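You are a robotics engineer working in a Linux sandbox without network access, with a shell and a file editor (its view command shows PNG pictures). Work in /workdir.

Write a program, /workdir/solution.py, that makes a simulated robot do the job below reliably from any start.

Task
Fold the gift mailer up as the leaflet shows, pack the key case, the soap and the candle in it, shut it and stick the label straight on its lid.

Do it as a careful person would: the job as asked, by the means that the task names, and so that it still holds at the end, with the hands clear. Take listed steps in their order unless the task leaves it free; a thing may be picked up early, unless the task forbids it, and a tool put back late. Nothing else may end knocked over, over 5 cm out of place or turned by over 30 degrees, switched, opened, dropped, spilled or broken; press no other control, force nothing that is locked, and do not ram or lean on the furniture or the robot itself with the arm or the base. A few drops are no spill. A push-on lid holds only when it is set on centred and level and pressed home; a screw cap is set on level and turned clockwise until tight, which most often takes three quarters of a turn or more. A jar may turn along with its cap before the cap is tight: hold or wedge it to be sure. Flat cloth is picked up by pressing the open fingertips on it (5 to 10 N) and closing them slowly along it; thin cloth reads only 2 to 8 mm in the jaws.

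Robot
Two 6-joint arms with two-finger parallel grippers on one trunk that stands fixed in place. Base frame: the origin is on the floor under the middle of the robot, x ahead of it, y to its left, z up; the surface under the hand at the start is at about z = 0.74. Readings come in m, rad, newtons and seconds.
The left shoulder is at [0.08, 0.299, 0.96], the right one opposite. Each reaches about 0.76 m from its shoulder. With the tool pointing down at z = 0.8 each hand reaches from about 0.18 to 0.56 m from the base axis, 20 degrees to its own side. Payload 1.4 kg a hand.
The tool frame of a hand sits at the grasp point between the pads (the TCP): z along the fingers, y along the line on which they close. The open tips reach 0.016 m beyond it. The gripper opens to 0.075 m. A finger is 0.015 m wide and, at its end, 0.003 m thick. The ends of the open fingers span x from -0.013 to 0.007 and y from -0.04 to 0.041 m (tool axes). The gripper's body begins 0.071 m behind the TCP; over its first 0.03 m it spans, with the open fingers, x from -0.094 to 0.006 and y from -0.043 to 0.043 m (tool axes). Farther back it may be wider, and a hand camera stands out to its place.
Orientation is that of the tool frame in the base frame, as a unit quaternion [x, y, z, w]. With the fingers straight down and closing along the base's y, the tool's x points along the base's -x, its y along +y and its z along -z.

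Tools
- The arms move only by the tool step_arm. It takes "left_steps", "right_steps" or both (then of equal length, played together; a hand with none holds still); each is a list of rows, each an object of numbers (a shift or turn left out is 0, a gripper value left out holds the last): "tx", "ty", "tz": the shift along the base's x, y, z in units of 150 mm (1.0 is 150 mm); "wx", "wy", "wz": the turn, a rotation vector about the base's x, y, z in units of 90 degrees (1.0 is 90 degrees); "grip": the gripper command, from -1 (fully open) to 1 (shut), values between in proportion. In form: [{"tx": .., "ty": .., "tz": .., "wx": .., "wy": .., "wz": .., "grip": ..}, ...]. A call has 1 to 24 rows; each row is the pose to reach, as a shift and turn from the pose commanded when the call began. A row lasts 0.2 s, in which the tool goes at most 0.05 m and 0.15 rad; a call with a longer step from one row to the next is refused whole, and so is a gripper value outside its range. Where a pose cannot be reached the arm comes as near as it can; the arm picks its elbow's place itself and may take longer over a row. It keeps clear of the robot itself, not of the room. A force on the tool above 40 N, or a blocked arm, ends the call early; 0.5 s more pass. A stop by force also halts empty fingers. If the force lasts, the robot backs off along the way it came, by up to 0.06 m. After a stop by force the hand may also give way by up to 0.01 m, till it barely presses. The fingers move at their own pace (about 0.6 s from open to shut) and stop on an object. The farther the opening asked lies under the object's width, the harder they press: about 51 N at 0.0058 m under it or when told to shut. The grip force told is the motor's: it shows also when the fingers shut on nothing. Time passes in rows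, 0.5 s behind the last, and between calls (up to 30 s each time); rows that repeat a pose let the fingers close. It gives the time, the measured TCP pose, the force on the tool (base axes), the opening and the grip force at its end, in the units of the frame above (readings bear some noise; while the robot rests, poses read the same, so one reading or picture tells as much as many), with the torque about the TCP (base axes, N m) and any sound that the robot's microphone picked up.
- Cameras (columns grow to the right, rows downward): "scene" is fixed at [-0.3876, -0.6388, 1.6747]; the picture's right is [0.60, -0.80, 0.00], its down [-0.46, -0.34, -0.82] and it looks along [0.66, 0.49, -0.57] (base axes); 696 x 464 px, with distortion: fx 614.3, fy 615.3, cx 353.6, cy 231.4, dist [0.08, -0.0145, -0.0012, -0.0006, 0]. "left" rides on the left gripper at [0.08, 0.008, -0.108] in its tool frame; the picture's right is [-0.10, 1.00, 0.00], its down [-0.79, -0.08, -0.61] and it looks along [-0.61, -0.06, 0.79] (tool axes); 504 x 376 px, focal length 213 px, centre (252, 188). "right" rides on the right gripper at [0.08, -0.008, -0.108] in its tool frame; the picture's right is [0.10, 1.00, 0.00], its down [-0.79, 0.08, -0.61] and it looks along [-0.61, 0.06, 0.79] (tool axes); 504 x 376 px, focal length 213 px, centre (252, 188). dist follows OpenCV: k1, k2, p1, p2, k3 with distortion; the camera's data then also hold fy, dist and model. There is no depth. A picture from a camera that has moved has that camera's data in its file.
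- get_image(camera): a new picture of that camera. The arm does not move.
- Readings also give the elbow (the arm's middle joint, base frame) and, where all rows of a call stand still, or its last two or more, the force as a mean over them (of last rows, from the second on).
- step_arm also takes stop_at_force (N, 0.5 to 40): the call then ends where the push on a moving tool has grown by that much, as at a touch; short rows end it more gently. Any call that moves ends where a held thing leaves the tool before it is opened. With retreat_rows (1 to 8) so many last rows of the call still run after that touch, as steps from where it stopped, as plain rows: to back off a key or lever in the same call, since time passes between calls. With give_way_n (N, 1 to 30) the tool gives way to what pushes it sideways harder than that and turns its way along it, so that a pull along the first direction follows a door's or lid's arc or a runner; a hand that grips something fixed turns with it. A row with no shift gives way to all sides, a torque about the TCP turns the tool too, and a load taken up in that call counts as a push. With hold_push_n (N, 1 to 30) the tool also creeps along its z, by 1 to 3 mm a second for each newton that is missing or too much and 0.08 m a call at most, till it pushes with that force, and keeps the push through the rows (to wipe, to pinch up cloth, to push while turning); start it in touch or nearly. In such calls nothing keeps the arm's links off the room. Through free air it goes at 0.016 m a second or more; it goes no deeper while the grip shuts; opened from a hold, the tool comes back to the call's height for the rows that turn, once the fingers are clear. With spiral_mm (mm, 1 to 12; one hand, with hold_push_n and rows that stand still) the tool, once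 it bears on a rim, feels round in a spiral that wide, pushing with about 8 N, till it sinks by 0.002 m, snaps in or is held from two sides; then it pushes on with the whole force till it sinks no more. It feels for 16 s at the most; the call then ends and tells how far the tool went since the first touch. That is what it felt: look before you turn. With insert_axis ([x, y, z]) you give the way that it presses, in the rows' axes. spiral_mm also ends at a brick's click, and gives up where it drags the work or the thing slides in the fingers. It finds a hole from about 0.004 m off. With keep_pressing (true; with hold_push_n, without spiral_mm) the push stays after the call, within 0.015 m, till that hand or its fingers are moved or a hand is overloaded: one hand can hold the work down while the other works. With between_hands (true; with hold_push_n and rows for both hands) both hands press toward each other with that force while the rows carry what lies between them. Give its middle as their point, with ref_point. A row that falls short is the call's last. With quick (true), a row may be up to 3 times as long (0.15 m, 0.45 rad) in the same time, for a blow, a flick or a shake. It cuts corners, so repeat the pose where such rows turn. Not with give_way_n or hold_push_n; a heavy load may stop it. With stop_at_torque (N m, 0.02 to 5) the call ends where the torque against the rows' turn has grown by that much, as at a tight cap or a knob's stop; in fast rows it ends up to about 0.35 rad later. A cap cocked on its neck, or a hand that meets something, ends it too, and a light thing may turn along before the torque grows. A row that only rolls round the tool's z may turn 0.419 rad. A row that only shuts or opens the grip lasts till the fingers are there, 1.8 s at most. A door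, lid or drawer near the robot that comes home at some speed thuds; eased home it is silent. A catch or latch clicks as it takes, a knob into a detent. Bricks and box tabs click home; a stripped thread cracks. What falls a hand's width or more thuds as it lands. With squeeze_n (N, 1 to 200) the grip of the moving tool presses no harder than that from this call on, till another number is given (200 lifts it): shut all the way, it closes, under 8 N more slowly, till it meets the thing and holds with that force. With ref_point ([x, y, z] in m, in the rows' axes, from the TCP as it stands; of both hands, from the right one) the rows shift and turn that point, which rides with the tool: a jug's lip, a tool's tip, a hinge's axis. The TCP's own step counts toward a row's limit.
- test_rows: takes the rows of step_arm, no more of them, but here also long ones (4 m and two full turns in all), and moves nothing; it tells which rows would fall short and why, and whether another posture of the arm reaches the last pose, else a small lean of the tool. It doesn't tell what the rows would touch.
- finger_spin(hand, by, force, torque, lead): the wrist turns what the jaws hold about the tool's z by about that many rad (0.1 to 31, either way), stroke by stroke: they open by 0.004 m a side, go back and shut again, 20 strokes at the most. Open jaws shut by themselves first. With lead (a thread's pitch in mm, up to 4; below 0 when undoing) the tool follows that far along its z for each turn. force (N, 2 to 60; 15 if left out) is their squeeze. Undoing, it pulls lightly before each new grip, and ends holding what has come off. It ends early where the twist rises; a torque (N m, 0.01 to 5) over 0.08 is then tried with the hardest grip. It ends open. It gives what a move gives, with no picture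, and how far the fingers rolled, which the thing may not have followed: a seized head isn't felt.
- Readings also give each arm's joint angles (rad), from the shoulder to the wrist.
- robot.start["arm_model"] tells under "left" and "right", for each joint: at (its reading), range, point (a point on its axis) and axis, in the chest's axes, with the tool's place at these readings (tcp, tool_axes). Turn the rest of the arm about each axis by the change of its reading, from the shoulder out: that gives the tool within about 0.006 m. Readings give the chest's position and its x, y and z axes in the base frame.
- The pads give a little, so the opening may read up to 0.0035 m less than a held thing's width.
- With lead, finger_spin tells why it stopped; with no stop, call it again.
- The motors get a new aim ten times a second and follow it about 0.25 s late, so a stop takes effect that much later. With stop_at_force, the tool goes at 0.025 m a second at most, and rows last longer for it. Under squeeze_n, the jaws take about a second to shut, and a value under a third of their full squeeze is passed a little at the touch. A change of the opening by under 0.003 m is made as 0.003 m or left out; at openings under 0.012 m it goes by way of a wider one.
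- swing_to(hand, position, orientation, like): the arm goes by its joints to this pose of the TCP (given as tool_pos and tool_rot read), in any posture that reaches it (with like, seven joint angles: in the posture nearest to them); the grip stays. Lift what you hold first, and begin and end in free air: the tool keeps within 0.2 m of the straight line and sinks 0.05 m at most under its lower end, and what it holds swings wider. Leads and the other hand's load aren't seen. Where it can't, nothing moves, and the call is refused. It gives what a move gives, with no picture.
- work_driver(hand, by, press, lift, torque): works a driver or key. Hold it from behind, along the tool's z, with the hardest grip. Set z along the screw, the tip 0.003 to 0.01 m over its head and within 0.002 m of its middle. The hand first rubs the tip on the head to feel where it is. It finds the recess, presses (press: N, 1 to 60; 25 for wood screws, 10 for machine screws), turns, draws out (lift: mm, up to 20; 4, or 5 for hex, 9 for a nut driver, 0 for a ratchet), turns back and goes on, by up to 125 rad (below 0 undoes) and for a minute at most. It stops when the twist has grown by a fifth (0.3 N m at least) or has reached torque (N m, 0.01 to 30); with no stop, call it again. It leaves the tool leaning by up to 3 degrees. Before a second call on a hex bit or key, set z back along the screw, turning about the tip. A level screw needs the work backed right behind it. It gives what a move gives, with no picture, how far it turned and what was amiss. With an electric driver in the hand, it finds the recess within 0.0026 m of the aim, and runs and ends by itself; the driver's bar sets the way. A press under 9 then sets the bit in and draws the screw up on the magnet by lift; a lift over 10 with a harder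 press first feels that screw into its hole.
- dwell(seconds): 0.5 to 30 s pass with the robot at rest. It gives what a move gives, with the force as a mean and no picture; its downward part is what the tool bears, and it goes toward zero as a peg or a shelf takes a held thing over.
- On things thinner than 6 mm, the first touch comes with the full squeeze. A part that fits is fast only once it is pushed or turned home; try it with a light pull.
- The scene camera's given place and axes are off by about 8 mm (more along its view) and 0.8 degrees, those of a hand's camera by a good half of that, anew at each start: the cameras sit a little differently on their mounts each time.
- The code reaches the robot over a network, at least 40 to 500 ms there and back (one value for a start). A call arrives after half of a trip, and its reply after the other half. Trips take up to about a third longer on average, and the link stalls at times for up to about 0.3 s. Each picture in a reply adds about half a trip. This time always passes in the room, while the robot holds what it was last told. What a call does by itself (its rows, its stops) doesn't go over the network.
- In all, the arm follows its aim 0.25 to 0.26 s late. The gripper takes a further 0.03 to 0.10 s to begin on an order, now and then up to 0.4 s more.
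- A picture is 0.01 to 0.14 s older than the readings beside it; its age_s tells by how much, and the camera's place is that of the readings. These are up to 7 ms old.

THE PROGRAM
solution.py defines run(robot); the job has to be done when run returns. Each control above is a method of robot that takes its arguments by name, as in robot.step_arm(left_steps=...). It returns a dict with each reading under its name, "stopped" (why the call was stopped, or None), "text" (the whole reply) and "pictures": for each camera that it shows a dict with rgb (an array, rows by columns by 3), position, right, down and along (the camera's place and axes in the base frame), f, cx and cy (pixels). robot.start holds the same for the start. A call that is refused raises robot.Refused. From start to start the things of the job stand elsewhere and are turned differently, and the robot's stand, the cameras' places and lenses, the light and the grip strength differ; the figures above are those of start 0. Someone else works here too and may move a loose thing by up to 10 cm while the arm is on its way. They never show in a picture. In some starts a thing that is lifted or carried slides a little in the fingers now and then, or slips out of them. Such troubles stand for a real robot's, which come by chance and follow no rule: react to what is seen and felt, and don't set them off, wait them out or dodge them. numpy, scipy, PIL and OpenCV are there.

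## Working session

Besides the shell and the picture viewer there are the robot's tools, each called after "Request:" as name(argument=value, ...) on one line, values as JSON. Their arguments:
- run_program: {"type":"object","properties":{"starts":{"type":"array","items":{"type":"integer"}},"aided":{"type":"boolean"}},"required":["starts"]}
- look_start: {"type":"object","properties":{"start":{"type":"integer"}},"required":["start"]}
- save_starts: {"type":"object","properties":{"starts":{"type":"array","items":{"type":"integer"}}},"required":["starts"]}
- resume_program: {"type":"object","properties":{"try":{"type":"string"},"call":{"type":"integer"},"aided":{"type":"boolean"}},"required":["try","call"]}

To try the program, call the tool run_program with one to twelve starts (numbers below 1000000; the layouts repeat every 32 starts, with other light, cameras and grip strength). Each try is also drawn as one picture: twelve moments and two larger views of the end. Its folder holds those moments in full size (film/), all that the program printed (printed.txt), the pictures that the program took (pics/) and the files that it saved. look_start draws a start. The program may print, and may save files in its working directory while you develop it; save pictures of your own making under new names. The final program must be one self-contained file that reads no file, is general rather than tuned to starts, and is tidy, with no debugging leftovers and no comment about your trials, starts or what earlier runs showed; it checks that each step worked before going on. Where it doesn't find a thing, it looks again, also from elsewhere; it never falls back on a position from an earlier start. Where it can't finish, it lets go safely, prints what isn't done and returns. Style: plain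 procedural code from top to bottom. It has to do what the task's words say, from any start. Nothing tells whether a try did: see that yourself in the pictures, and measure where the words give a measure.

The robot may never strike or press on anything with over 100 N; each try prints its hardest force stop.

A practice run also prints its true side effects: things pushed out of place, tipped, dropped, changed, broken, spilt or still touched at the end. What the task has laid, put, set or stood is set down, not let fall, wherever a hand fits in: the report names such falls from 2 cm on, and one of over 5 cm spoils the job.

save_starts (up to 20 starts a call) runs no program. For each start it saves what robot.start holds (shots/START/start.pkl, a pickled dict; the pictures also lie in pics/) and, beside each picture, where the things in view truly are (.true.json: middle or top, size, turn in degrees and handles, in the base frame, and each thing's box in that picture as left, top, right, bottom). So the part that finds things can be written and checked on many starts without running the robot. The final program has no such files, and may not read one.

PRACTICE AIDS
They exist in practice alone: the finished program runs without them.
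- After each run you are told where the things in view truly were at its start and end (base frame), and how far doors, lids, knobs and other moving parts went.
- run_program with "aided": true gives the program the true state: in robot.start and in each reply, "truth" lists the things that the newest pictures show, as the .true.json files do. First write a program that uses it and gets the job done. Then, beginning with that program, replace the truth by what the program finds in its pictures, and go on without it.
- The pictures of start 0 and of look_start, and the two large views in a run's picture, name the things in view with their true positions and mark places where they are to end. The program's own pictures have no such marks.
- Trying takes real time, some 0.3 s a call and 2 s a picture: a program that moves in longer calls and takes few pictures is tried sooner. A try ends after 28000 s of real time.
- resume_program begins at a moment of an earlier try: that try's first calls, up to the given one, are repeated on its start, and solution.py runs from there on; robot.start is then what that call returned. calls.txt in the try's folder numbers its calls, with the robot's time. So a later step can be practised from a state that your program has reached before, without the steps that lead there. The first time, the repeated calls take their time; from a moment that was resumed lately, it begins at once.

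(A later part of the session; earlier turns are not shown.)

```bash
cd /workdir && ls && wc -l src/*.py
```

```text
__pycache__
pics
runs
shots
solution.py
src
start0
tmp
tools
   221 src/a.py
   301 src/b.py
    27 src/box.py
   196 src/c.py
   172 src/calib.py
   316 src/d.py
    76 src/dev.py
   150 src/e.py
   103 src/f.py
   164 src/g.py
   144 src/h.py
    68 src/kin.py
   122 src/mot.py
   102 src/mot0.py
     8 src/p.py
    32 src/p1.py
    20 src/p2.py
    15 src/p3.py
     1 src/saved.py
    86 src/vis0.py
  2324 total
```

```bash
cd /workdir && cat src/a.py
```

```text
"""Folds a gift mailer, packs three gifts in it, shuts it and labels it, with two arms.

Poses are 4x4 matrices in metres.  Places on the mailer are told in millimetres in its own frame:
x to its right, y toward the lid, z up.  The side s is +1 for the right and -1 for the left.
"""
import re

import cv2
import numpy as np
from scipy import ndimage
from scipy.spatial.transform import Rotation

# ---------------------------------------------------------------- geometry

EX, EY, EZ = np.eye(3)
TABLE = 0.74


def unit(v):
    v = np.asarray(v, float)
    return v / np.linalg.norm(v)


def sincos(deg):
    return np.sin(np.radians(deg)), np.cos(np.radians(deg))


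def rot(axis, deg):
    return cv2.Rodrigues(unit(axis) * np.radians(deg))[0]


def pose(p, R=np.eye(3)):
    T = np.eye(4)
    T[:3, :3], T[:3, 3] = R, p
    return T


def inv(T):
    return pose(-T[:3, :3].T @ T[:3, 3], T[:3, :3].T)


def apply(T, points):
    return np.asarray(points, float) @ T[:3, :3].T + T[:3, 3]


def frame(z, x):
    z = unit(z)
    x = unit(x - z * (x @ z))
    return np.column_stack([x, np.cross(z, x), z])


def twist(v):
    return pose(v[:3], cv2.Rodrigues(np.asarray(v[3:], float))[0])


def untwist(T):
    return np.r_[T[:3, 3], Rotation.from_matrix(T[:3, :3]).as_rotvec()]


def offset(x, y, z):
    return pose(np.array([x, y, z]) / 1000)


def about(point, axis, deg):
    """A turn about an axis through a point (mm)."""
    R, p = rot(axis, deg), np.array(point) / 1000
    return pose(p - R @ p, R)


def on_table(x, y, yaw):
    return pose([x, y, TABLE], rot(EZ, yaw))


def yaw_of(T):
    return np.degrees(np.arctan2(T[1, 0], T[0, 0]))


def wrap(deg, period=360):
    return (deg + period / 2) % period - period / 2


def between(A, B, t):
    turn = Rotation.from_matrix(B[:3, :3] @ A[:3, :3].T).as_rotvec()
    return pose(A[:3, 3] + t * (B[:3, 3] - A[:3, 3]), cv2.Rodrigues(turn * t)[0] @ A[:3, :3])


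def distance(A, B):
    d = untwist(inv(A) @ B)
    return np.linalg.norm(d[:3]), np.linalg.norm(d[3:])


# ---------------------------------------------------------------- the arms

LEFT, RIGHT = -1, 1
NAME = {LEFT: "left", RIGHT: "right"}
Q_LOW = np.array([-2.583, -1.536, 0.035, -1.536, 0.035, -2.059])
Q_HIGH = np.array([3.019, 2.059, 3.054, 1.536, 3.107, 2.059])
Q_REF = np.array([0, 0, np.pi / 2, 0, np.pi / 2, 0])
TIP = np.array([0.001, 0, 0.016])
WRIST = np.array([-0.044, 0, -0.1663])


def foot(s):
    return np.array([0.06, -0.3 * s, 0.96])


def forward(s, q):
    """The tool's pose at these joint angles, and a point on each joint's axis with its direction."""
    points = foot(s) + [(0, 0, 0), (0.02, 0, 0), (0.02, 0, 0.264), (0.265, 0, 0.324), (0.339, 0, 0.324), (0.339, 0, 0.324)]
    axes = np.array([s * EZ, EY, EY, EY, -s * EZ, s * EX])
    T = np.eye(4)
    for i in range(6):
        points[i], axes[i] = apply(T, points[i]), T[:3, :3] @ axes[i]
        R = cv2.Rodrigues(axes[i] * (q[i] - Q_REF[i]))[0]
        T = pose(points[i] - R @ points[i], R) @ T
    return T @ pose(foot(s) + [0.5053, 0, 0.28], frame(EX, -EZ)), points, axes


def inverse(s, T):
    """The joint angles for a tool pose, or None if it is too far."""
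    x, z, w = T[:3, 0], T[:3, 2], apply(T, WRIST) - foot(s)
    yaw = np.arctan2(w[1], w[0])
    out = np.array([np.cos(yaw), np.sin(yaw), 0])
    bend = np.arcsin(np.clip(z @ np.cross(EZ, out), -1, 1))
    pitch = np.pi / 2 - np.arctan2(z @ out, -z[2])
    r, h = np.hypot(w[0], w[1]) - 0.02 - 0.074 * np.cos(pitch), w[2] + 0.074 * np.sin(pitch)
    upper, fore, d = 0.264, np.hypot(0.245, 0.06), np.hypot(r, h)
    c = (upper ** 2 + d ** 2 - fore ** 2) / (2 * upper * d)
    if abs(c) > 1:
        return None
    shoulder = np.arctan2(r, h) - np.arccos(c)
    slope = np.arctan2(upper * np.cos(shoulder) - h, r - upper * np.sin(shoulder)) + np.arctan2(0.06, 0.245)
    x0 = -np.sin(pitch) * out - np.cos(pitch) * EZ
    roll = np.arctan2(np.cross(x0, x) @ z, x0 @ x)
    return np.array([s * yaw, shoulder, slope - shoulder + np.pi / 2, pitch - slope, np.pi / 2 - s * bend, s * roll])


def slack(s, T):
    """About how far (rad) the arm is from its limits and from the robot's platform in this pose."""
    q = inverse(s, T)
    if q is None:
        return -1.0
    return min((q - Q_LOW).min(), (Q_HIGH - q).min(), q[2] - 0.35, 8 * (apply(T, WRIST)[0] - 0.205))


def weight_torques(s, q):
    T, P, A = forward(s, q)
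    at = np.array([(P[1] + P[2]) / 2, (P[2] + P[3]) / 2, 0.3 * P[3] + 0.7 * P[4], *apply(T, [(-0.044, 0, -0.15), (-0.04, 0, -0.085)])])
    weights = 9.81 * np.array([1.47, 0.98, 0.47, 0.4, 0.7])
    levers = np.array([0 * EZ] + [weights[i - 1:] @ (at[i - 1:] - P[i]) for i in range(1, 6)])
    return levers[:, 0] * A[:, 1] - levers[:, 1] * A[:, 0]


# ---------------------------------------------------------------- the mailer's shape

CARD = 0.0026
# Each panel of the flat blank: its parent, the crease's distance from the middle, its outline.
PANELS = {
    "base": (None, None, [(88.2, -51.5), (88.2, 51.5), (-88.2, 51.5), (-88.2, -51.5)]),
    "front": ("base", (0, -51.5), [(85, -120.4), (85, -51.5), (-85, -51.5), (-85, -120.4)]),
    "back": ("base", (0, 51.5), [(85, 51.5), (85, 120.4), (-85, 120.4), (-85, 51.5)]),
    "lid": ("back", (0, 120.4), [(77.5, 120.4), (77.5, 220), (-77.5, 220), (-77.5, 120.4)]),
    "tuck": ("lid", (0, 220), [(72.2, 220), (72.2, 263.4), (67.6, 275.7), (55.3, 283.2),
                               (-55.3, 283.2), (-67.6, 275.7), (-72.2, 263.4), (-72.2, 220)]),
}
for side, word in NAME.items():
    for part, parent, crease, outline in (
            (" front ear", "front", 85, [(85, -118.6), (107.6, -116.9), (132.2, -102.5), (132.2, -58), (130, -53), (85, -53)]),
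            (" back ear", "back", 85, [(85, 53), (130, 53), (132.2, 58), (132.2, 102.5), (107.6, 116.9), (85, 118.6)]),
            (" outer", "base", 88.2, [(88.2, -52.3), (157.3, -52.3), (157.3, 52.3), (88.2, 52.3)]),
            (" top", word + " outer", 157.3, [(157.3, -48.8), (164.1, -48.8), (164.1, 48.8), (157.3, 48.8)]),
            (" inner", word + " top", 164.1, [(164.1, -48.6), (231.5, -45.7), (231.5, 45.7), (164.1, 48.6)]),
            (" wing", "lid", 77.5, [(77.5, 123.2), (91.6, 126.6), (106.2, 133.8), (122.3, 147.7), (136.8, 166.5),
                                    (136.8, 192.7), (77.5, 213.8)])):
        PANELS[word + part] = (parent, (crease * side, 0), [(x * side, y) for x, y in outline[::side]])
CREASES = list(PANELS)[1:]
OUTLINES = [np.array(outline) / 1000 for _, _, outline in PANELS.values()]


def bend(name, deg):
    """The turn of a panel about its own crease."""
    x, y = PANELS[name][1]
    return about((x, y, 1.4), (y, -x, 0), deg)


def panel_poses(bends):
    """Where the flat coordinates of each panel lie in the mailer's frame when the creases have these angles."""
    out = {"base": np.eye(4)}
    for name in CREASES:
        out[name] = out[PANELS[name][0]] @ bend(name, bends.get(name, 0))
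    return out


def hangs_from(name, crease):
    return name == crease or (name != "base" and hangs_from(PANELS[name][0], crease))


def inside(outline, xy):
    edge, to = np.roll(outline, -1, 0) - outline, xy[:, None] - outline
    return (edge[:, 0] * to[..., 1] - edge[:, 1] * to[..., 0] > -2e-5).all(1)


def rim_samples():
    """Rows of x, y, tangent, panel number and whether the edge is a cut one, every 4 mm round each panel."""
    rows = []
    for k, (name, outline) in enumerate(zip(PANELS, OUTLINES)):
        kin = [o for other, o in zip(PANELS, OUTLINES) if name == PANELS[other][0] or other == PANELS[name][0]]
        for a, b in zip(outline, np.roll(outline, -1, 0)):
            n, t = int(np.linalg.norm(b - a) / 0.004) - 1, unit(b - a)
            for p in a + np.outer((np.arange(n) + 1) / (n + 1), b - a):
                notch = (name == "front" and np.hypot(p[0], p[1] + 0.12) < 0.014) or (abs(p[0]) > 0.231 and abs(p[1]) < 0.011)
                if not notch:
                    beyond = p + 0.002 * np.array([[t[1], -t[0]]])
                    rows.append([*p, *t, k, not any(inside(o, beyond)[0] for o in kin)])
    return np.array(rows)


RIM = rim_samples()
RIM_PANEL = RIM[:, 4].astype(int)
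RIM_MOVES = np.array([[hangs_from(name, crease) for crease in CREASES] for name in PANELS])[RIM_PANEL]
```

```bash
cd /workdir && cat src/b.py
```

```text
# ---------------------------------------------------------------- what the robot believes

# One Kalman filter holds each arm's errors (joint offsets, camera mount, sag, foot), the scene camera's
# error, the mailer's pose (as a small change of belief["box"]) and the angles of its creases.
PART = {LEFT: np.arange(24), RIGHT: np.arange(24, 48), "scene": np.arange(48, 54), "box": np.arange(54, 60),
        "bends": np.arange(60, 60 + len(CREASES))}
ARM_MEAN = np.r_[np.zeros(12), 0, 0.0006, 0.0001, 0.002, 0.001, 0, 0.0016, 0, -0.0013, 0, -0.008, 0]
ARM_SPREAD = np.r_[0.02, 0.02, 0.02, 0.035, 0.03, 0.04, 0.003, 0.003, 0.005, 0.006, 0.006, 0.006,
                   1e-5, 0.0004, 0.0008, 0.002, 0.002, 1e-5, 0.005, 0.003, 0.002, 0.009, 0.005, 0.001]
JOINT_PLAY = np.array([0.002, 0.001, 0.001, 0.002, 0.003, 0.004])
belief = {"x": np.r_[ARM_MEAN, ARM_MEAN, np.zeros(12 + len(CREASES))],
          "P": np.diag(np.r_[ARM_SPREAD, ARM_SPREAD, 0.008, 0.008, 0.014, 0.01, 0.01, 0.01, np.full(6 + len(CREASES), 1e-3)] ** 2),
          "box": np.eye(4), "mount": {}}


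def forget(index, mean, spread):
    belief["x"][index] = mean
    belief["P"][index, :] = belief["P"][:, index] = 0
    belief["P"][index, index] = np.square(spread)


def expect_box(B, mm, deg, lying=True):
    """Believe that the mailer is at B, give or take so much; when lying, flat on the table."""
    rise, tilt = (0.3, 0.2) if lying else (mm, deg)
    belief["box"] = on_table(B[0, 3], B[1, 3], yaw_of(B)) if lying else B
    forget(PART["box"], 0, np.r_[np.array([mm, mm, rise]) / 1000, np.radians([tilt, tilt, deg])])


def expect_bend(name, deg, spread):
    forget(PART["bends"][CREASES.index(name)], np.radians(deg), np.radians(spread))


def box(x=None):
    return belief["box"] @ twist((belief["x"] if x is None else x)[PART["box"]])


def bends(x=None):
    return dict(zip(CREASES, np.degrees((belief["x"] if x is None else x)[PART["bends"]])))


def doubt(name):
    i = PART["bends"][CREASES.index(name)]
    return np.degrees(np.sqrt(belief["P"][i, i]))


def panel(name):
    return box() @ panel_poses(bends())[name]


def foot_error(s, errors):
    return pose(foot(s)) @ twist(errors[18:24]) @ pose(-foot(s))


def true_tool(s, q, x=None):
    errors = (belief["x"] if x is None else x)[PART[s]]
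    return foot_error(s, errors) @ forward(s, q + errors[:6] + errors[12:18] * weight_torques(s, q))[0]


def motor_angles(s, T):
    errors = belief["x"][PART[s]]
    q = inverse(s, inv(foot_error(s, errors)) @ T)
    return None if q is None else q - errors[:6] - errors[12:18] * weight_torques(s, q)


def kalman(J, miss, R):
    gain = belief["P"] @ J.T @ np.linalg.inv(J @ belief["P"] @ J.T + R)
    belief["x"] = belief["x"] + gain @ miss
    P = belief["P"] - gain @ J @ belief["P"]
    belief["P"] = (P + P.T) / 2


# ---------------------------------------------------------------- pictures

def prepare(source, raw, readings):
    """A picture with its arm's angles and with maps of how teal each pixel is."""
    pic = dict(raw, source=source)
    if source != "scene":
        pic["q"] = np.delete(readings[NAME[source] + "_joint angles"], 2)
    r, g, b = cv2.split(cv2.GaussianBlur(pic["rgb"].astype(np.float32), (0, 0), 0.6))
    cool = 0.6 * g + 0.4 * b
    pic["cool"] = cool - r
    pic["teal"] = (cool - r) / (cool + r + 10)
    pic["teal"][(pic["teal"] > 0) & ((b > 1.35 * g + 4) | (b < 0.55 * g - 4))] = 0
    dark = cv2.dilate(r, np.ones((3, 3))) < 0.42 * np.median(r[pic["teal"] < -0.1])
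    pic["teal"][dark] = np.maximum(pic["teal"][dark], -0.05)
    return pic


def given_camera(pic):
    return pose(pic["position"], frame(pic["along"], np.array(pic["right"])))


def camera(pic, x=None):
    x, source = belief["x"] if x is None else x, pic["source"]
    if source == "scene":
        return given_camera(pic) @ twist(x[PART[source]])
    return true_tool(source, pic["q"], x) @ belief["mount"][source] @ twist(x[PART[source]][6:12])


def project(pic, C, points):
    v = apply(inv(C), points)
    x, y = v[..., 0] / np.maximum(v[..., 2], 1e-3), v[..., 1] / np.maximum(v[..., 2], 1e-3)
    if "dist" in pic:
        k1, k2, p1, p2, k3 = pic["dist"]
        r2 = np.minimum(x * x + y * y, 1.5)
        g = 1 + r2 * (k1 + r2 * (k2 + r2 * k3))
        x, y = x * g + 2 * p1 * x * y + p2 * (r2 + 2 * x * x), y * g + p1 * (r2 + 2 * y * y) + 2 * p2 * x * y
    return np.stack([x * pic["f"] + pic["cx"], y * pic.get("fy", pic["f"]) + pic["cy"]], -1)


def sample(image, uv, fill=np.nan):
    return ndimage.map_coordinates(image, [uv[..., 1], uv[..., 0]], order=1, cval=fill)


def across(pic, C, points, tangents):
    """Where points of a line show in the picture, and the line's normal there."""
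    uv = project(pic, C, points)
    t = project(pic, C, points + tangents * 1e-3) - uv
    t /= np.linalg.norm(t, axis=1)[:, None] + 1e-12
    return uv, np.c_[-t[:, 1], t[:, 0]]


def top_view(pic, image, xs, ys, z):
    """The picture as a map of the level plane at height z."""
    C, (X, Y) = camera(pic), np.meshgrid(xs, ys, indexing="ij")
    points = np.dstack([X, Y, np.full_like(X, z)])
    return np.where(apply(inv(C), points)[..., 2] > 0.03, sample(image, project(pic, C, points)), np.nan)


def camera_slopes(pic, C, points, normals):
    """How far points move along their normals in the picture for a small twist of the camera."""
    uv = project(pic, C, points)
    return np.stack([((project(pic, C @ twist(e * 1e-5), points) - uv) * normals).sum(1) / 1e-5 for e in np.eye(6)], 1)


def fit_mount(s, pics):
    """Find how a hand's camera sits, from the outline of its open fingers, which stays colourless in all pictures."""
    finger = np.array([(6.1, 56.9, -40.1), (6.7, 44.6, -12.5), (7.2, 40.8, 6.4), (5.7, 40.2, 15.9), (5.0, 37.8, 15.9),
                       (-5.2, 37.7, 16.1), (-18.8, 38.1, 3.5), (-34.3, 38.7, -17.7)]) / 1000
    points, tangents = [], []
    for sign in (1, -1):
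        corners = finger * [1, sign, 1]
        for a, b, n in zip(corners, corners[1:], (8, 8, 8, 2, 3, 8, 8)):
            points += [a + (b - a) * (i + 0.5) / n for i in range(n)]
            tangents += [unit(b - a) * sign] * n
    points, tangents = np.array(points), np.array(tangents)
    pic, colour, C = pics[0], np.mean([np.abs(p["cool"]) for p in pics], 0), belief["mount"][s]
    uv, normals = across(pic, C, points, tangents)
    shifts = np.mgrid[-18:19, -18:19].reshape(2, -1).T
    step = sample(colour, uv + shifts[:, None] + 3 * normals, 0) - sample(colour, uv + shifts[:, None] - 3 * normals, 0)
    m = np.r_[-shifts[np.clip(step, -15, 15).sum(1).argmax()] * 0.15 / pic["f"], 0, 0, 0, 0]
    prior = 1 / ARM_SPREAD[6:12] ** 2
    for reach in (5, 4, 3, 2.5):
        uv, normals = across(pic, C @ twist(m), points, tangents)
        v = sample(colour, uv[:, None] + np.linspace(-reach, reach, 21)[:, None] * normals[:, None], 0)
        low, high = v[:, :2].mean(1), v[:, -2:].mean(1)
        off = (0.5 - np.clip((v - low[:, None]) / (high - low + 1e-6)[:, None], 0, 1).mean(1)) * 2.1 * reach
        w = ((high > low + 12) & (low < 0.45 * high)) / (1 + (3 * off / reach) ** 2)
        J = camera_slopes(pic, C @ twist(m), points, normals)
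        H = J.T @ (J * w[:, None]) + np.diag(prior)
        m = m + np.linalg.solve(H, J.T @ (w * off) - prior * m)
    if w.sum() < 30:
        return False
    i = PART[s][6:12]
    belief["x"][i], belief["P"][np.ix_(i, i)] = m, np.linalg.inv(H)
    return True


def match_blank(pics, centre, span, yaws):
    """The pose of the flat blank that covers the most teal, and the share of its area that is seen to be teal."""
    cell, n, m = 0.004, 75, int(span / 0.004)
    steps = cell * np.arange(-n - m, n + m + 1)
    maps = [top_view(pic, pic["teal"], centre[0] + steps, centre[1] + steps, TABLE + CARD) for pic in pics]
    vote = np.clip(sum((t > 0.12) * 1.0 - (t < -0.1) for t in maps), -1, 1).astype(np.float32)
    best, share = None, -1
    for yaw in yaws:
        shape = np.zeros((2 * n + 1, 2 * n + 1), np.float32)
        for outline in OUTLINES:
            corners = (outline @ rot(EZ, yaw)[:2, :2].T / cell + n)[:, ::-1]
            cv2.fillConvexPoly(shape, np.round(corners * 8).astype(np.int32), 1, shift=3)
        score = cv2.matchTemplate(vote, shape, cv2.TM_CCORR) / shape.sum()
        if score.max() > share:
            i, j = np.unravel_index(score.argmax(), score.shape)
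            best, share = on_table(centre[0] + (i - m) * cell, centre[1] + (j - m) * cell, yaw), score.max()
    return best, share


def match_box(pics):
    """The pose, within 0.14 m and 45 degrees of the believed one, in which the folded mailer covers the most teal."""
    points = np.vstack([apply(T, np.c_[0.3 * outline.mean(0) + 0.7 * outline, np.zeros(len(outline))])
                        for T, outline in zip(panel_poses(bends()).values(), OUTLINES)]
                       + [apply(T, np.c_[0.97 * RIM[RIM_PANEL == k][::4, :2] + 0.03 * OUTLINES[k].mean(0), 0 * RIM[RIM_PANEL == k][::4, 0]])
                          for k, T in enumerate(panel_poses(bends()).values())])
    best = np.array([*box()[:2, 3], yaw_of(box())])
    for step in (0.014, 0.004):
        shifts = step * np.c_[np.mgrid[-10:11, -10:11].reshape(2, -1).T, np.zeros(441)]
        yaws, scores = best[2] + 600 * step * np.arange(-5, 6), []
        for yaw in yaws:
            at = apply(on_table(*best[:2], yaw), points) + shifts[:, None]
            teal = [sample(pic["teal"], project(pic, camera(pic), at), 0) for pic in pics]
            scores.append(sum((t > 0.12) * 1.0 - 2 * (t < -0.1) for t in teal).sum(1))
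        k, i = np.unravel_index(np.argmax(scores), np.shape(scores))
        best = np.array([*(best[:2] + shifts[i, :2]), yaws[k]])
    return on_table(*best)


def card_hit(poses, eye, points):
    """For the ray to each point, the share of the way at which it meets each panel (inf if it misses)."""
    hits = np.full((len(points), len(poses)), np.inf)
    for k, (T, outline) in enumerate(zip(poses, OUTLINES)):
        start, way = apply(inv(T), eye), (points - eye) @ T[:3, :3]
        t = (CARD / 2 - start[2]) / (way[:, 2] + 1e-12)
        hits[:, k] = np.where((t > 0) & inside(outline, start[:2] + t[:, None] * way[:, :2]), t, np.inf)
    return hits


def seen_rim(pic, C, angles):
    """The rim points of the faces that a camera sees, with the card's cut edge or the room next to them."""
    poses = np.array(list(panel_poses(dict(zip(CREASES, np.degrees(angles)))).values()))
    R, eye = poses[RIM_PANEL, :3, :3], C[:3, 3]
    middle = np.einsum("nij,nj->ni", R, np.c_[RIM[:, :2], np.full(len(RIM), CARD / 2)]) + poses[RIM_PANEL, :3, 3]
    tangents = np.einsum("nij,nj->ni", R[..., :2], RIM[:, 2:4])
    facing = ((eye - middle) * R[..., 2]).sum(1) / np.linalg.norm(eye - middle, axis=1)
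    half = np.sign(facing)[:, None] * R[..., 2] * CARD / 2
    points = middle + half
    uv, normals = across(pic, C, points, tangents * np.sign(facing)[:, None])
    depth = apply(inv(C), points)[:, 2]
    keep = (abs(facing) > 0.12) & (depth > 0.03) & (uv > 0).all(1) & (uv < pic["teal"].shape[::-1]).all(1)
    outward = normals @ C[:3, :2].T * (depth / pic["f"])[:, None]
    cut_width = ((project(pic, C, middle - half) - uv) * normals).sum(1) * RIM[:, 5]
    others = RIM_PANEL[keep, None] != np.arange(len(poses))
    within = np.where(others, card_hit(poses, eye, (points - 2 * outward)[keep]), np.inf).min(1)
    beyond = np.where(others, card_hit(poses, eye, (points + 3 * outward)[keep]), np.inf).min(1)
    good = (within > 1) & (np.isinf(beyond) | ((beyond > 1 + 0.006 / depth[keep]) & (cut_width[keep] > 2)))
    index = np.flatnonzero(keep)[good]
    J = np.zeros((len(index), len(CREASES)))
    for k, name in enumerate(CREASES):
        (x, y), T = PANELS[name][1], poses[k + 1]
        swing = np.cross(T[:3, :3] @ unit((y, -x, 0)), points[index] - apply(T, (x / 1000, y / 1000, CARD / 2)))
        J[:, k] = RIM_MOVES[index, k] * ((project(pic, C, points[index] + 1e-5 * swing) - uv[index]) * normals[index]).sum(1) / 1e-5
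    J = np.c_[camera_slopes(pic, C, points[index], normals[index]), J]
    return uv[index], normals[index], J, np.isinf(beyond[good]), index


def find_edges(pic, uv, normals, reach, against_room):
    """How far along each normal the teal ends, whether such an end was found, and whether the view is free there."""
    s, k = np.arange(-reach - 3, reach + 3.01, 0.5), 5
    at = uv[:, None] + s[:, None] * normals[:, None]
    teal, cool = sample(pic["teal"], at), np.nan_to_num(sample(pic["cool"], at))
    drop = np.nan_to_num(teal[:, k - 2:-k - 2] - teal[:, k + 2:len(s) - k + 2])
    ends = np.where(against_room[:, None], teal[:, 2 * k:] < -0.1, (teal[:, k + 2:len(s) - k + 2] < 0.1) & (drop > 0.15) & (reach < 10))
    score = np.where((teal[:, :-2 * k] > 0.12) & ends, drop * (1 - 0.4 * abs(s[k:-k]) / reach), 0)
    j = score.argmax(1) + k
    run = cool[np.arange(len(uv))[:, None], j[:, None] + np.arange(-k, k + 1)]
    run = np.minimum.accumulate(run, axis=1)
    high, low = run[:, :2].mean(1), run[:, -1]
    off = s[j] - 2.75 + 0.5 * np.clip((run - low[:, None]) / (high - low + 1e-6)[:, None], 0, 1).sum(1)
    free = ((teal[:, [0, -1]] > 0.12) | (teal[:, [0, -1]] < -0.1)).all(1)
    return off, score.max(1) > 0.03, free


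def fit_box(pic, start=None):
    """Fit the mailer's outline to a picture and update the belief.  Gives the share of the outline that fits."""
    def view(x):
        return inv(box(x)) @ camera(pic, x)
    C0, angles, n = view(belief["x"]), belief["x"][PART["bends"]], 6 + len(CREASES)
    link, noise = np.zeros((n, len(belief["x"]))), np.diag(np.r_[[2e-4] * 3, [5e-4] * 3, [0.004] * len(CREASES)] ** 2)
    link[6:, PART["bends"]] = np.eye(len(CREASES))
    for i in np.r_[PART[pic["source"]], PART["box"]]:
        link[:6, i] = untwist(inv(C0) @ view(belief["x"] + 1e-5 * (np.arange(len(belief["x"])) == i))) / 1e-5
    if pic["source"] != "scene":
        play = link[:, PART[pic["source"]][:6]] * JOINT_PLAY
        noise += play @ play.T
    spread = link @ belief["P"] @ link.T + noise
    prior, m = np.linalg.inv(spread), np.zeros(n)
    if start is not None:
        m[:6] = untwist(inv(C0) @ inv(start) @ camera(pic))
    for limit in (40, 30, 20, 14, 9, 6, 4, 3, 3):
        uv, normals, J, against_room, index = seen_rim(pic, C0 @ twist(m[:6]), angles + m[6:])
        if len(uv) < 20:
            return 0
        unsure = np.sqrt(((J @ spread) * J).sum(1))
        reach = int(min(limit, 4 + 3 * np.percentile(unsure, 80)))
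        off, found, free = find_edges(pic, uv, normals, reach, against_room)
        found &= abs(off) < 3 + 3.5 * unsure
        scale, d = max(0.6, reach / 4), np.zeros(n)
        for _ in range(6):
            w = found / (1 + ((off - J @ d) / scale) ** 2)
            H = J.T @ (J * w[:, None]) / scale ** 2
            d = np.linalg.solve(H + prior, J.T @ (w * off) / scale ** 2 - prior @ m)
        m = m + d
    fits = found & (abs(off - J @ d) < 1.5)
    share = fits.sum() / max(1, (fits | (free & against_room)).sum())
    pic["fit"] = (uv, fits, free, index, m @ prior @ m)
    if fits.sum() < 20 or share < 0.5:
        return 0
    R = np.linalg.inv(H / 2 + 1e-4 * prior)
    kalman(link, m + R @ prior @ m / 2, R + noise)
    return share
```

```bash
cd /workdir && cat src/c.py
```

```text
# ---------------------------------------------------------------- moving and looking

class Trouble(Exception):
    """A step did not work."""


state = {"robot": None, "now": None, "aim": {}, "jaws": {LEFT: 75, RIGHT: 75}, "heard": "", "gifts": {}}


def begin(robot):
    state["robot"], state["now"] = robot, robot.start
    for s, word in NAME.items():
        state["aim"][s] = reading(s)
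        belief["mount"][s] = inv(reading(s)) @ given_camera(robot.start["pictures"][word])


def reading(s):
    now = state["now"]
    return pose(now[NAME[s] + "_tool_pos"], Rotation.from_quat(now[NAME[s] + "_tool_rot"]).as_matrix())


def where(s):
    return true_tool(s, inverse(s, reading(s)))


def aimed(s):
    return true_tool(s, inverse(s, state["aim"][s]))


def opening(s):
    return 1000 * state["now"][NAME[s] + "_opening"]


def force(s):
    return np.array(state["now"][NAME[s] + "_wrist_force"])


def tip(T):
    return apply(T, TIP)


def raised(T, mm):
    return offset(0, 0, mm) @ T


def backed(T, mm):
    return T @ offset(0, 0, -mm)


def hand(s, at, cam, lean=0, tilt=0, point=(1, 0, 16)):
    """The pose that puts a point of the hand at a place (both mm), told for the right hand and mirrored for the left.

    The camera's side faces the azimuth cam; the hand leans toward that side, then tilts toward its -y finger.
    """
    R = frame(-EZ, rot(EZ, cam) @ EX) @ rot(EX, tilt) @ rot(EY, -lean)
    return np.diag([s, 1, 1, 1]) @ pose((np.array(at) - R @ point) / 1000, R) @ np.diag([1, s, 1, 1])


def command_for(s, T):
    q = motor_angles(s, T)
    if q is None or (q < Q_LOW - 0.15).any() or (q > Q_HIGH + 0.15).any():
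        raise Trouble(f"the {NAME[s]} hand cannot reach {np.round(tip(T), 2)}")
    return forward(s, np.clip(q, Q_LOW, Q_HIGH))[0]


def row(s, command, jaws):
    now = state["aim"][s]
    shift = (command[:3, 3] - now[:3, 3]) / 0.15
    turn = Rotation.from_matrix(command[:3, :3] @ now[:3, :3].T).as_rotvec() / (np.pi / 2)
    values = [*shift, *turn, np.clip(1 - jaws / 37.5, -1, 1)]
    return dict(zip(("tx", "ty", "tz", "wx", "wy", "wz", "grip"), map(float, values)))


def play(paths, **options):
    """Run equally long lists of (command, opening), one for each hand that moves."""
    while next(iter(paths.values())):
        rows = {NAME[s] + "_steps": [row(s, *step) for step in path[:24]] for s, path in paths.items()}
        reply = state["now"] = state["robot"].step_arm(**rows, **options)
        state["heard"] += str(reply.get("heard", ""))
        stop = reply["stopped"] and re.search(r"row (\d+)", reply["text"])
        done = min(int(stop.group(1)) if stop else 24, len(next(iter(rows.values()))))
        for s, path in paths.items():
            state["aim"][s], state["jaws"][s] = path[done - 1]
        if reply["stopped"]:
            state["aim"] = {s: reading(s) for s in NAME}
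        if reply["stopped"] and "left the tool" not in reply["stopped"]:
            raise Trouble(reply["stopped"])
        paths = {s: path[done:] for s, path in paths.items()}
        if reply["stopped"]:
            again = {s: (path[0][0] if path else state["aim"][s], state["jaws"][s]) for s, path in paths.items()}
            paths = {s: [(between(state["aim"][s], again[s][0], t), again[s][1]) for t in (0.3, 0.6)] + path for s, path in paths.items()}


def move(ways, step=30, turn=7, **options):
    """Move the hands in step through waypoints, each a pose or (pose, opening), in rows of so many mm and degrees."""
    at = {s: (aimed(s), state["jaws"][s]) for s in ways}
    paths = {s: [] for s in ways}
    for k in range(max(map(len, ways.values()))):
        to = {s: way[min(k, len(way) - 1)] for s, way in ways.items()}
        to = {s: w if isinstance(w, tuple) else (w, at[s][1]) for s, w in to.items()}
        far, wide = np.max([distance(at[s][0], to[s][0]) for s in ways], 0)
        n = max(1, int(np.ceil(max(1000 * far / step, np.degrees(wide) / turn))))
        for s in ways:
            paths[s] += [(command_for(s, between(at[s][0], to[s][0], t)), at[s][1] + t * (to[s][1] - at[s][1]))
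                         for t in np.arange(1, n + 1) / n]
        at = to
    play(paths, **options)


def go(s, *way, **options):
    move({s: way}, **options)


def travel(s, *way, jaws=None):
    """Go through free air by the joints, which never asks for a posture that the arm cannot take."""
    q, path = inverse(s, state["aim"][s]), []
    for T in way:
        goal = inverse(s, command_for(s, T))
        fine = [forward(s, q + t * (goal - q))[0] for t in np.linspace(0, 1, 9)]
        far, wide = 8 * np.max([distance(A, B) for A, B in zip(fine, fine[1:])], 0)
        n = max(1, int(np.ceil(max(far / 0.04, wide / 0.135))))
        path += [(forward(s, q + t * (goal - q))[0], state["jaws"][s] if jaws is None else jaws) for t in np.arange(1, n + 1) / n]
        q = goal
    play({s: path})
    if distance(reading(s), state["aim"][s])[0] > 0.012:
        resync(s, way[-1])


def set_jaws(s, mm, **options):
    play({s: [(state["aim"][s], mm)]}, **options)


def wait(seconds):
    state["now"] = state["robot"].dwell(seconds=seconds)


def resync(s, T):
    """Go to T by an absolute command, after a call in which the robot has shifted the command by itself."""
    C = command_for(s, T)
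    state["now"] = state["robot"].swing_to(hand=NAME[s], position=C[:3, 3].tolist(),
                                           orientation=Rotation.from_matrix(C[:3, :3]).as_quat().tolist())
    state["aim"][s] = C


def settle(s, T, times=2):
    """Correct the command until the fingertips stand where T has them, in spite of the joints' friction."""
    for _ in range(times):
        miss = tip(T) - tip(where(s))
        if np.linalg.norm(miss) > 0.001:
            go(s, pose(0.9 * miss) @ aimed(s))


def steer(goals, **options):
    """Take hands that work against a load to their (pose, opening), by keeping the command ahead by the present lag."""
    lags = {s: np.clip(tip(aimed(s)) - tip(where(s)), -0.028, 0.028) for s in goals}
    move({s: [(pose(lags[s]) @ T, gap)] for s, (T, gap) in goals.items()}, step=7, turn=4, **options)


def feel_down(s, depth, push=4):
    """Lower the hand in small steps until something bears it."""
    for _ in range(int(depth / 3) + 1):
        go(s, raised(aimed(s), -3))
        if tip(where(s))[2] - tip(aimed(s))[2] > 0.002 and force(s)[2] > push:
            return True
    return False


def in_jaws(s, name):
    """Tell the filter that this panel lies flat between the pads of a hand."""
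    q, x = inverse(s, reading(s)), belief["x"]

    def miss(x):
        G = inv(box(x) @ panel_poses(bends(x))[name]) @ true_tool(s, q, x)
        return np.array([apply(G, (0, 0, 0.008))[2] - CARD / 2, G[2, 0], G[2, 2]])
    kalman(np.stack([miss(x + e) - miss(x) for e in 1e-5 * np.eye(len(x))], 1) / 1e-5, -miss(x), np.diag([0.001, 0.03, 0.04]) ** 2)


def picture(source):
    name = NAME.get(source, source)
    return prepare(source, state["robot"].get_image(camera=name)["pictures"][name], state["now"])


def look(*sources):
    """Update the belief about the mailer from these cameras; True if any of them saw it as expected."""
    return max(fit_box(picture(source)) for source in sources) > 0


def find_box(*sources):
    """Look at the mailer where it stands free, and search for it if it is not where it was."""
    expect_box(box(), 3, 2)
    pics = [picture(source) for source in sources]
    if min([fit_box(pic) for pic in pics]) < 0.55:
        expect_box(match_box(pics), 8, 5)
        if max([fit_box(pic) for pic in pics]) < 0.55:
            raise Trouble("the mailer is not to be seen as it should be")
```

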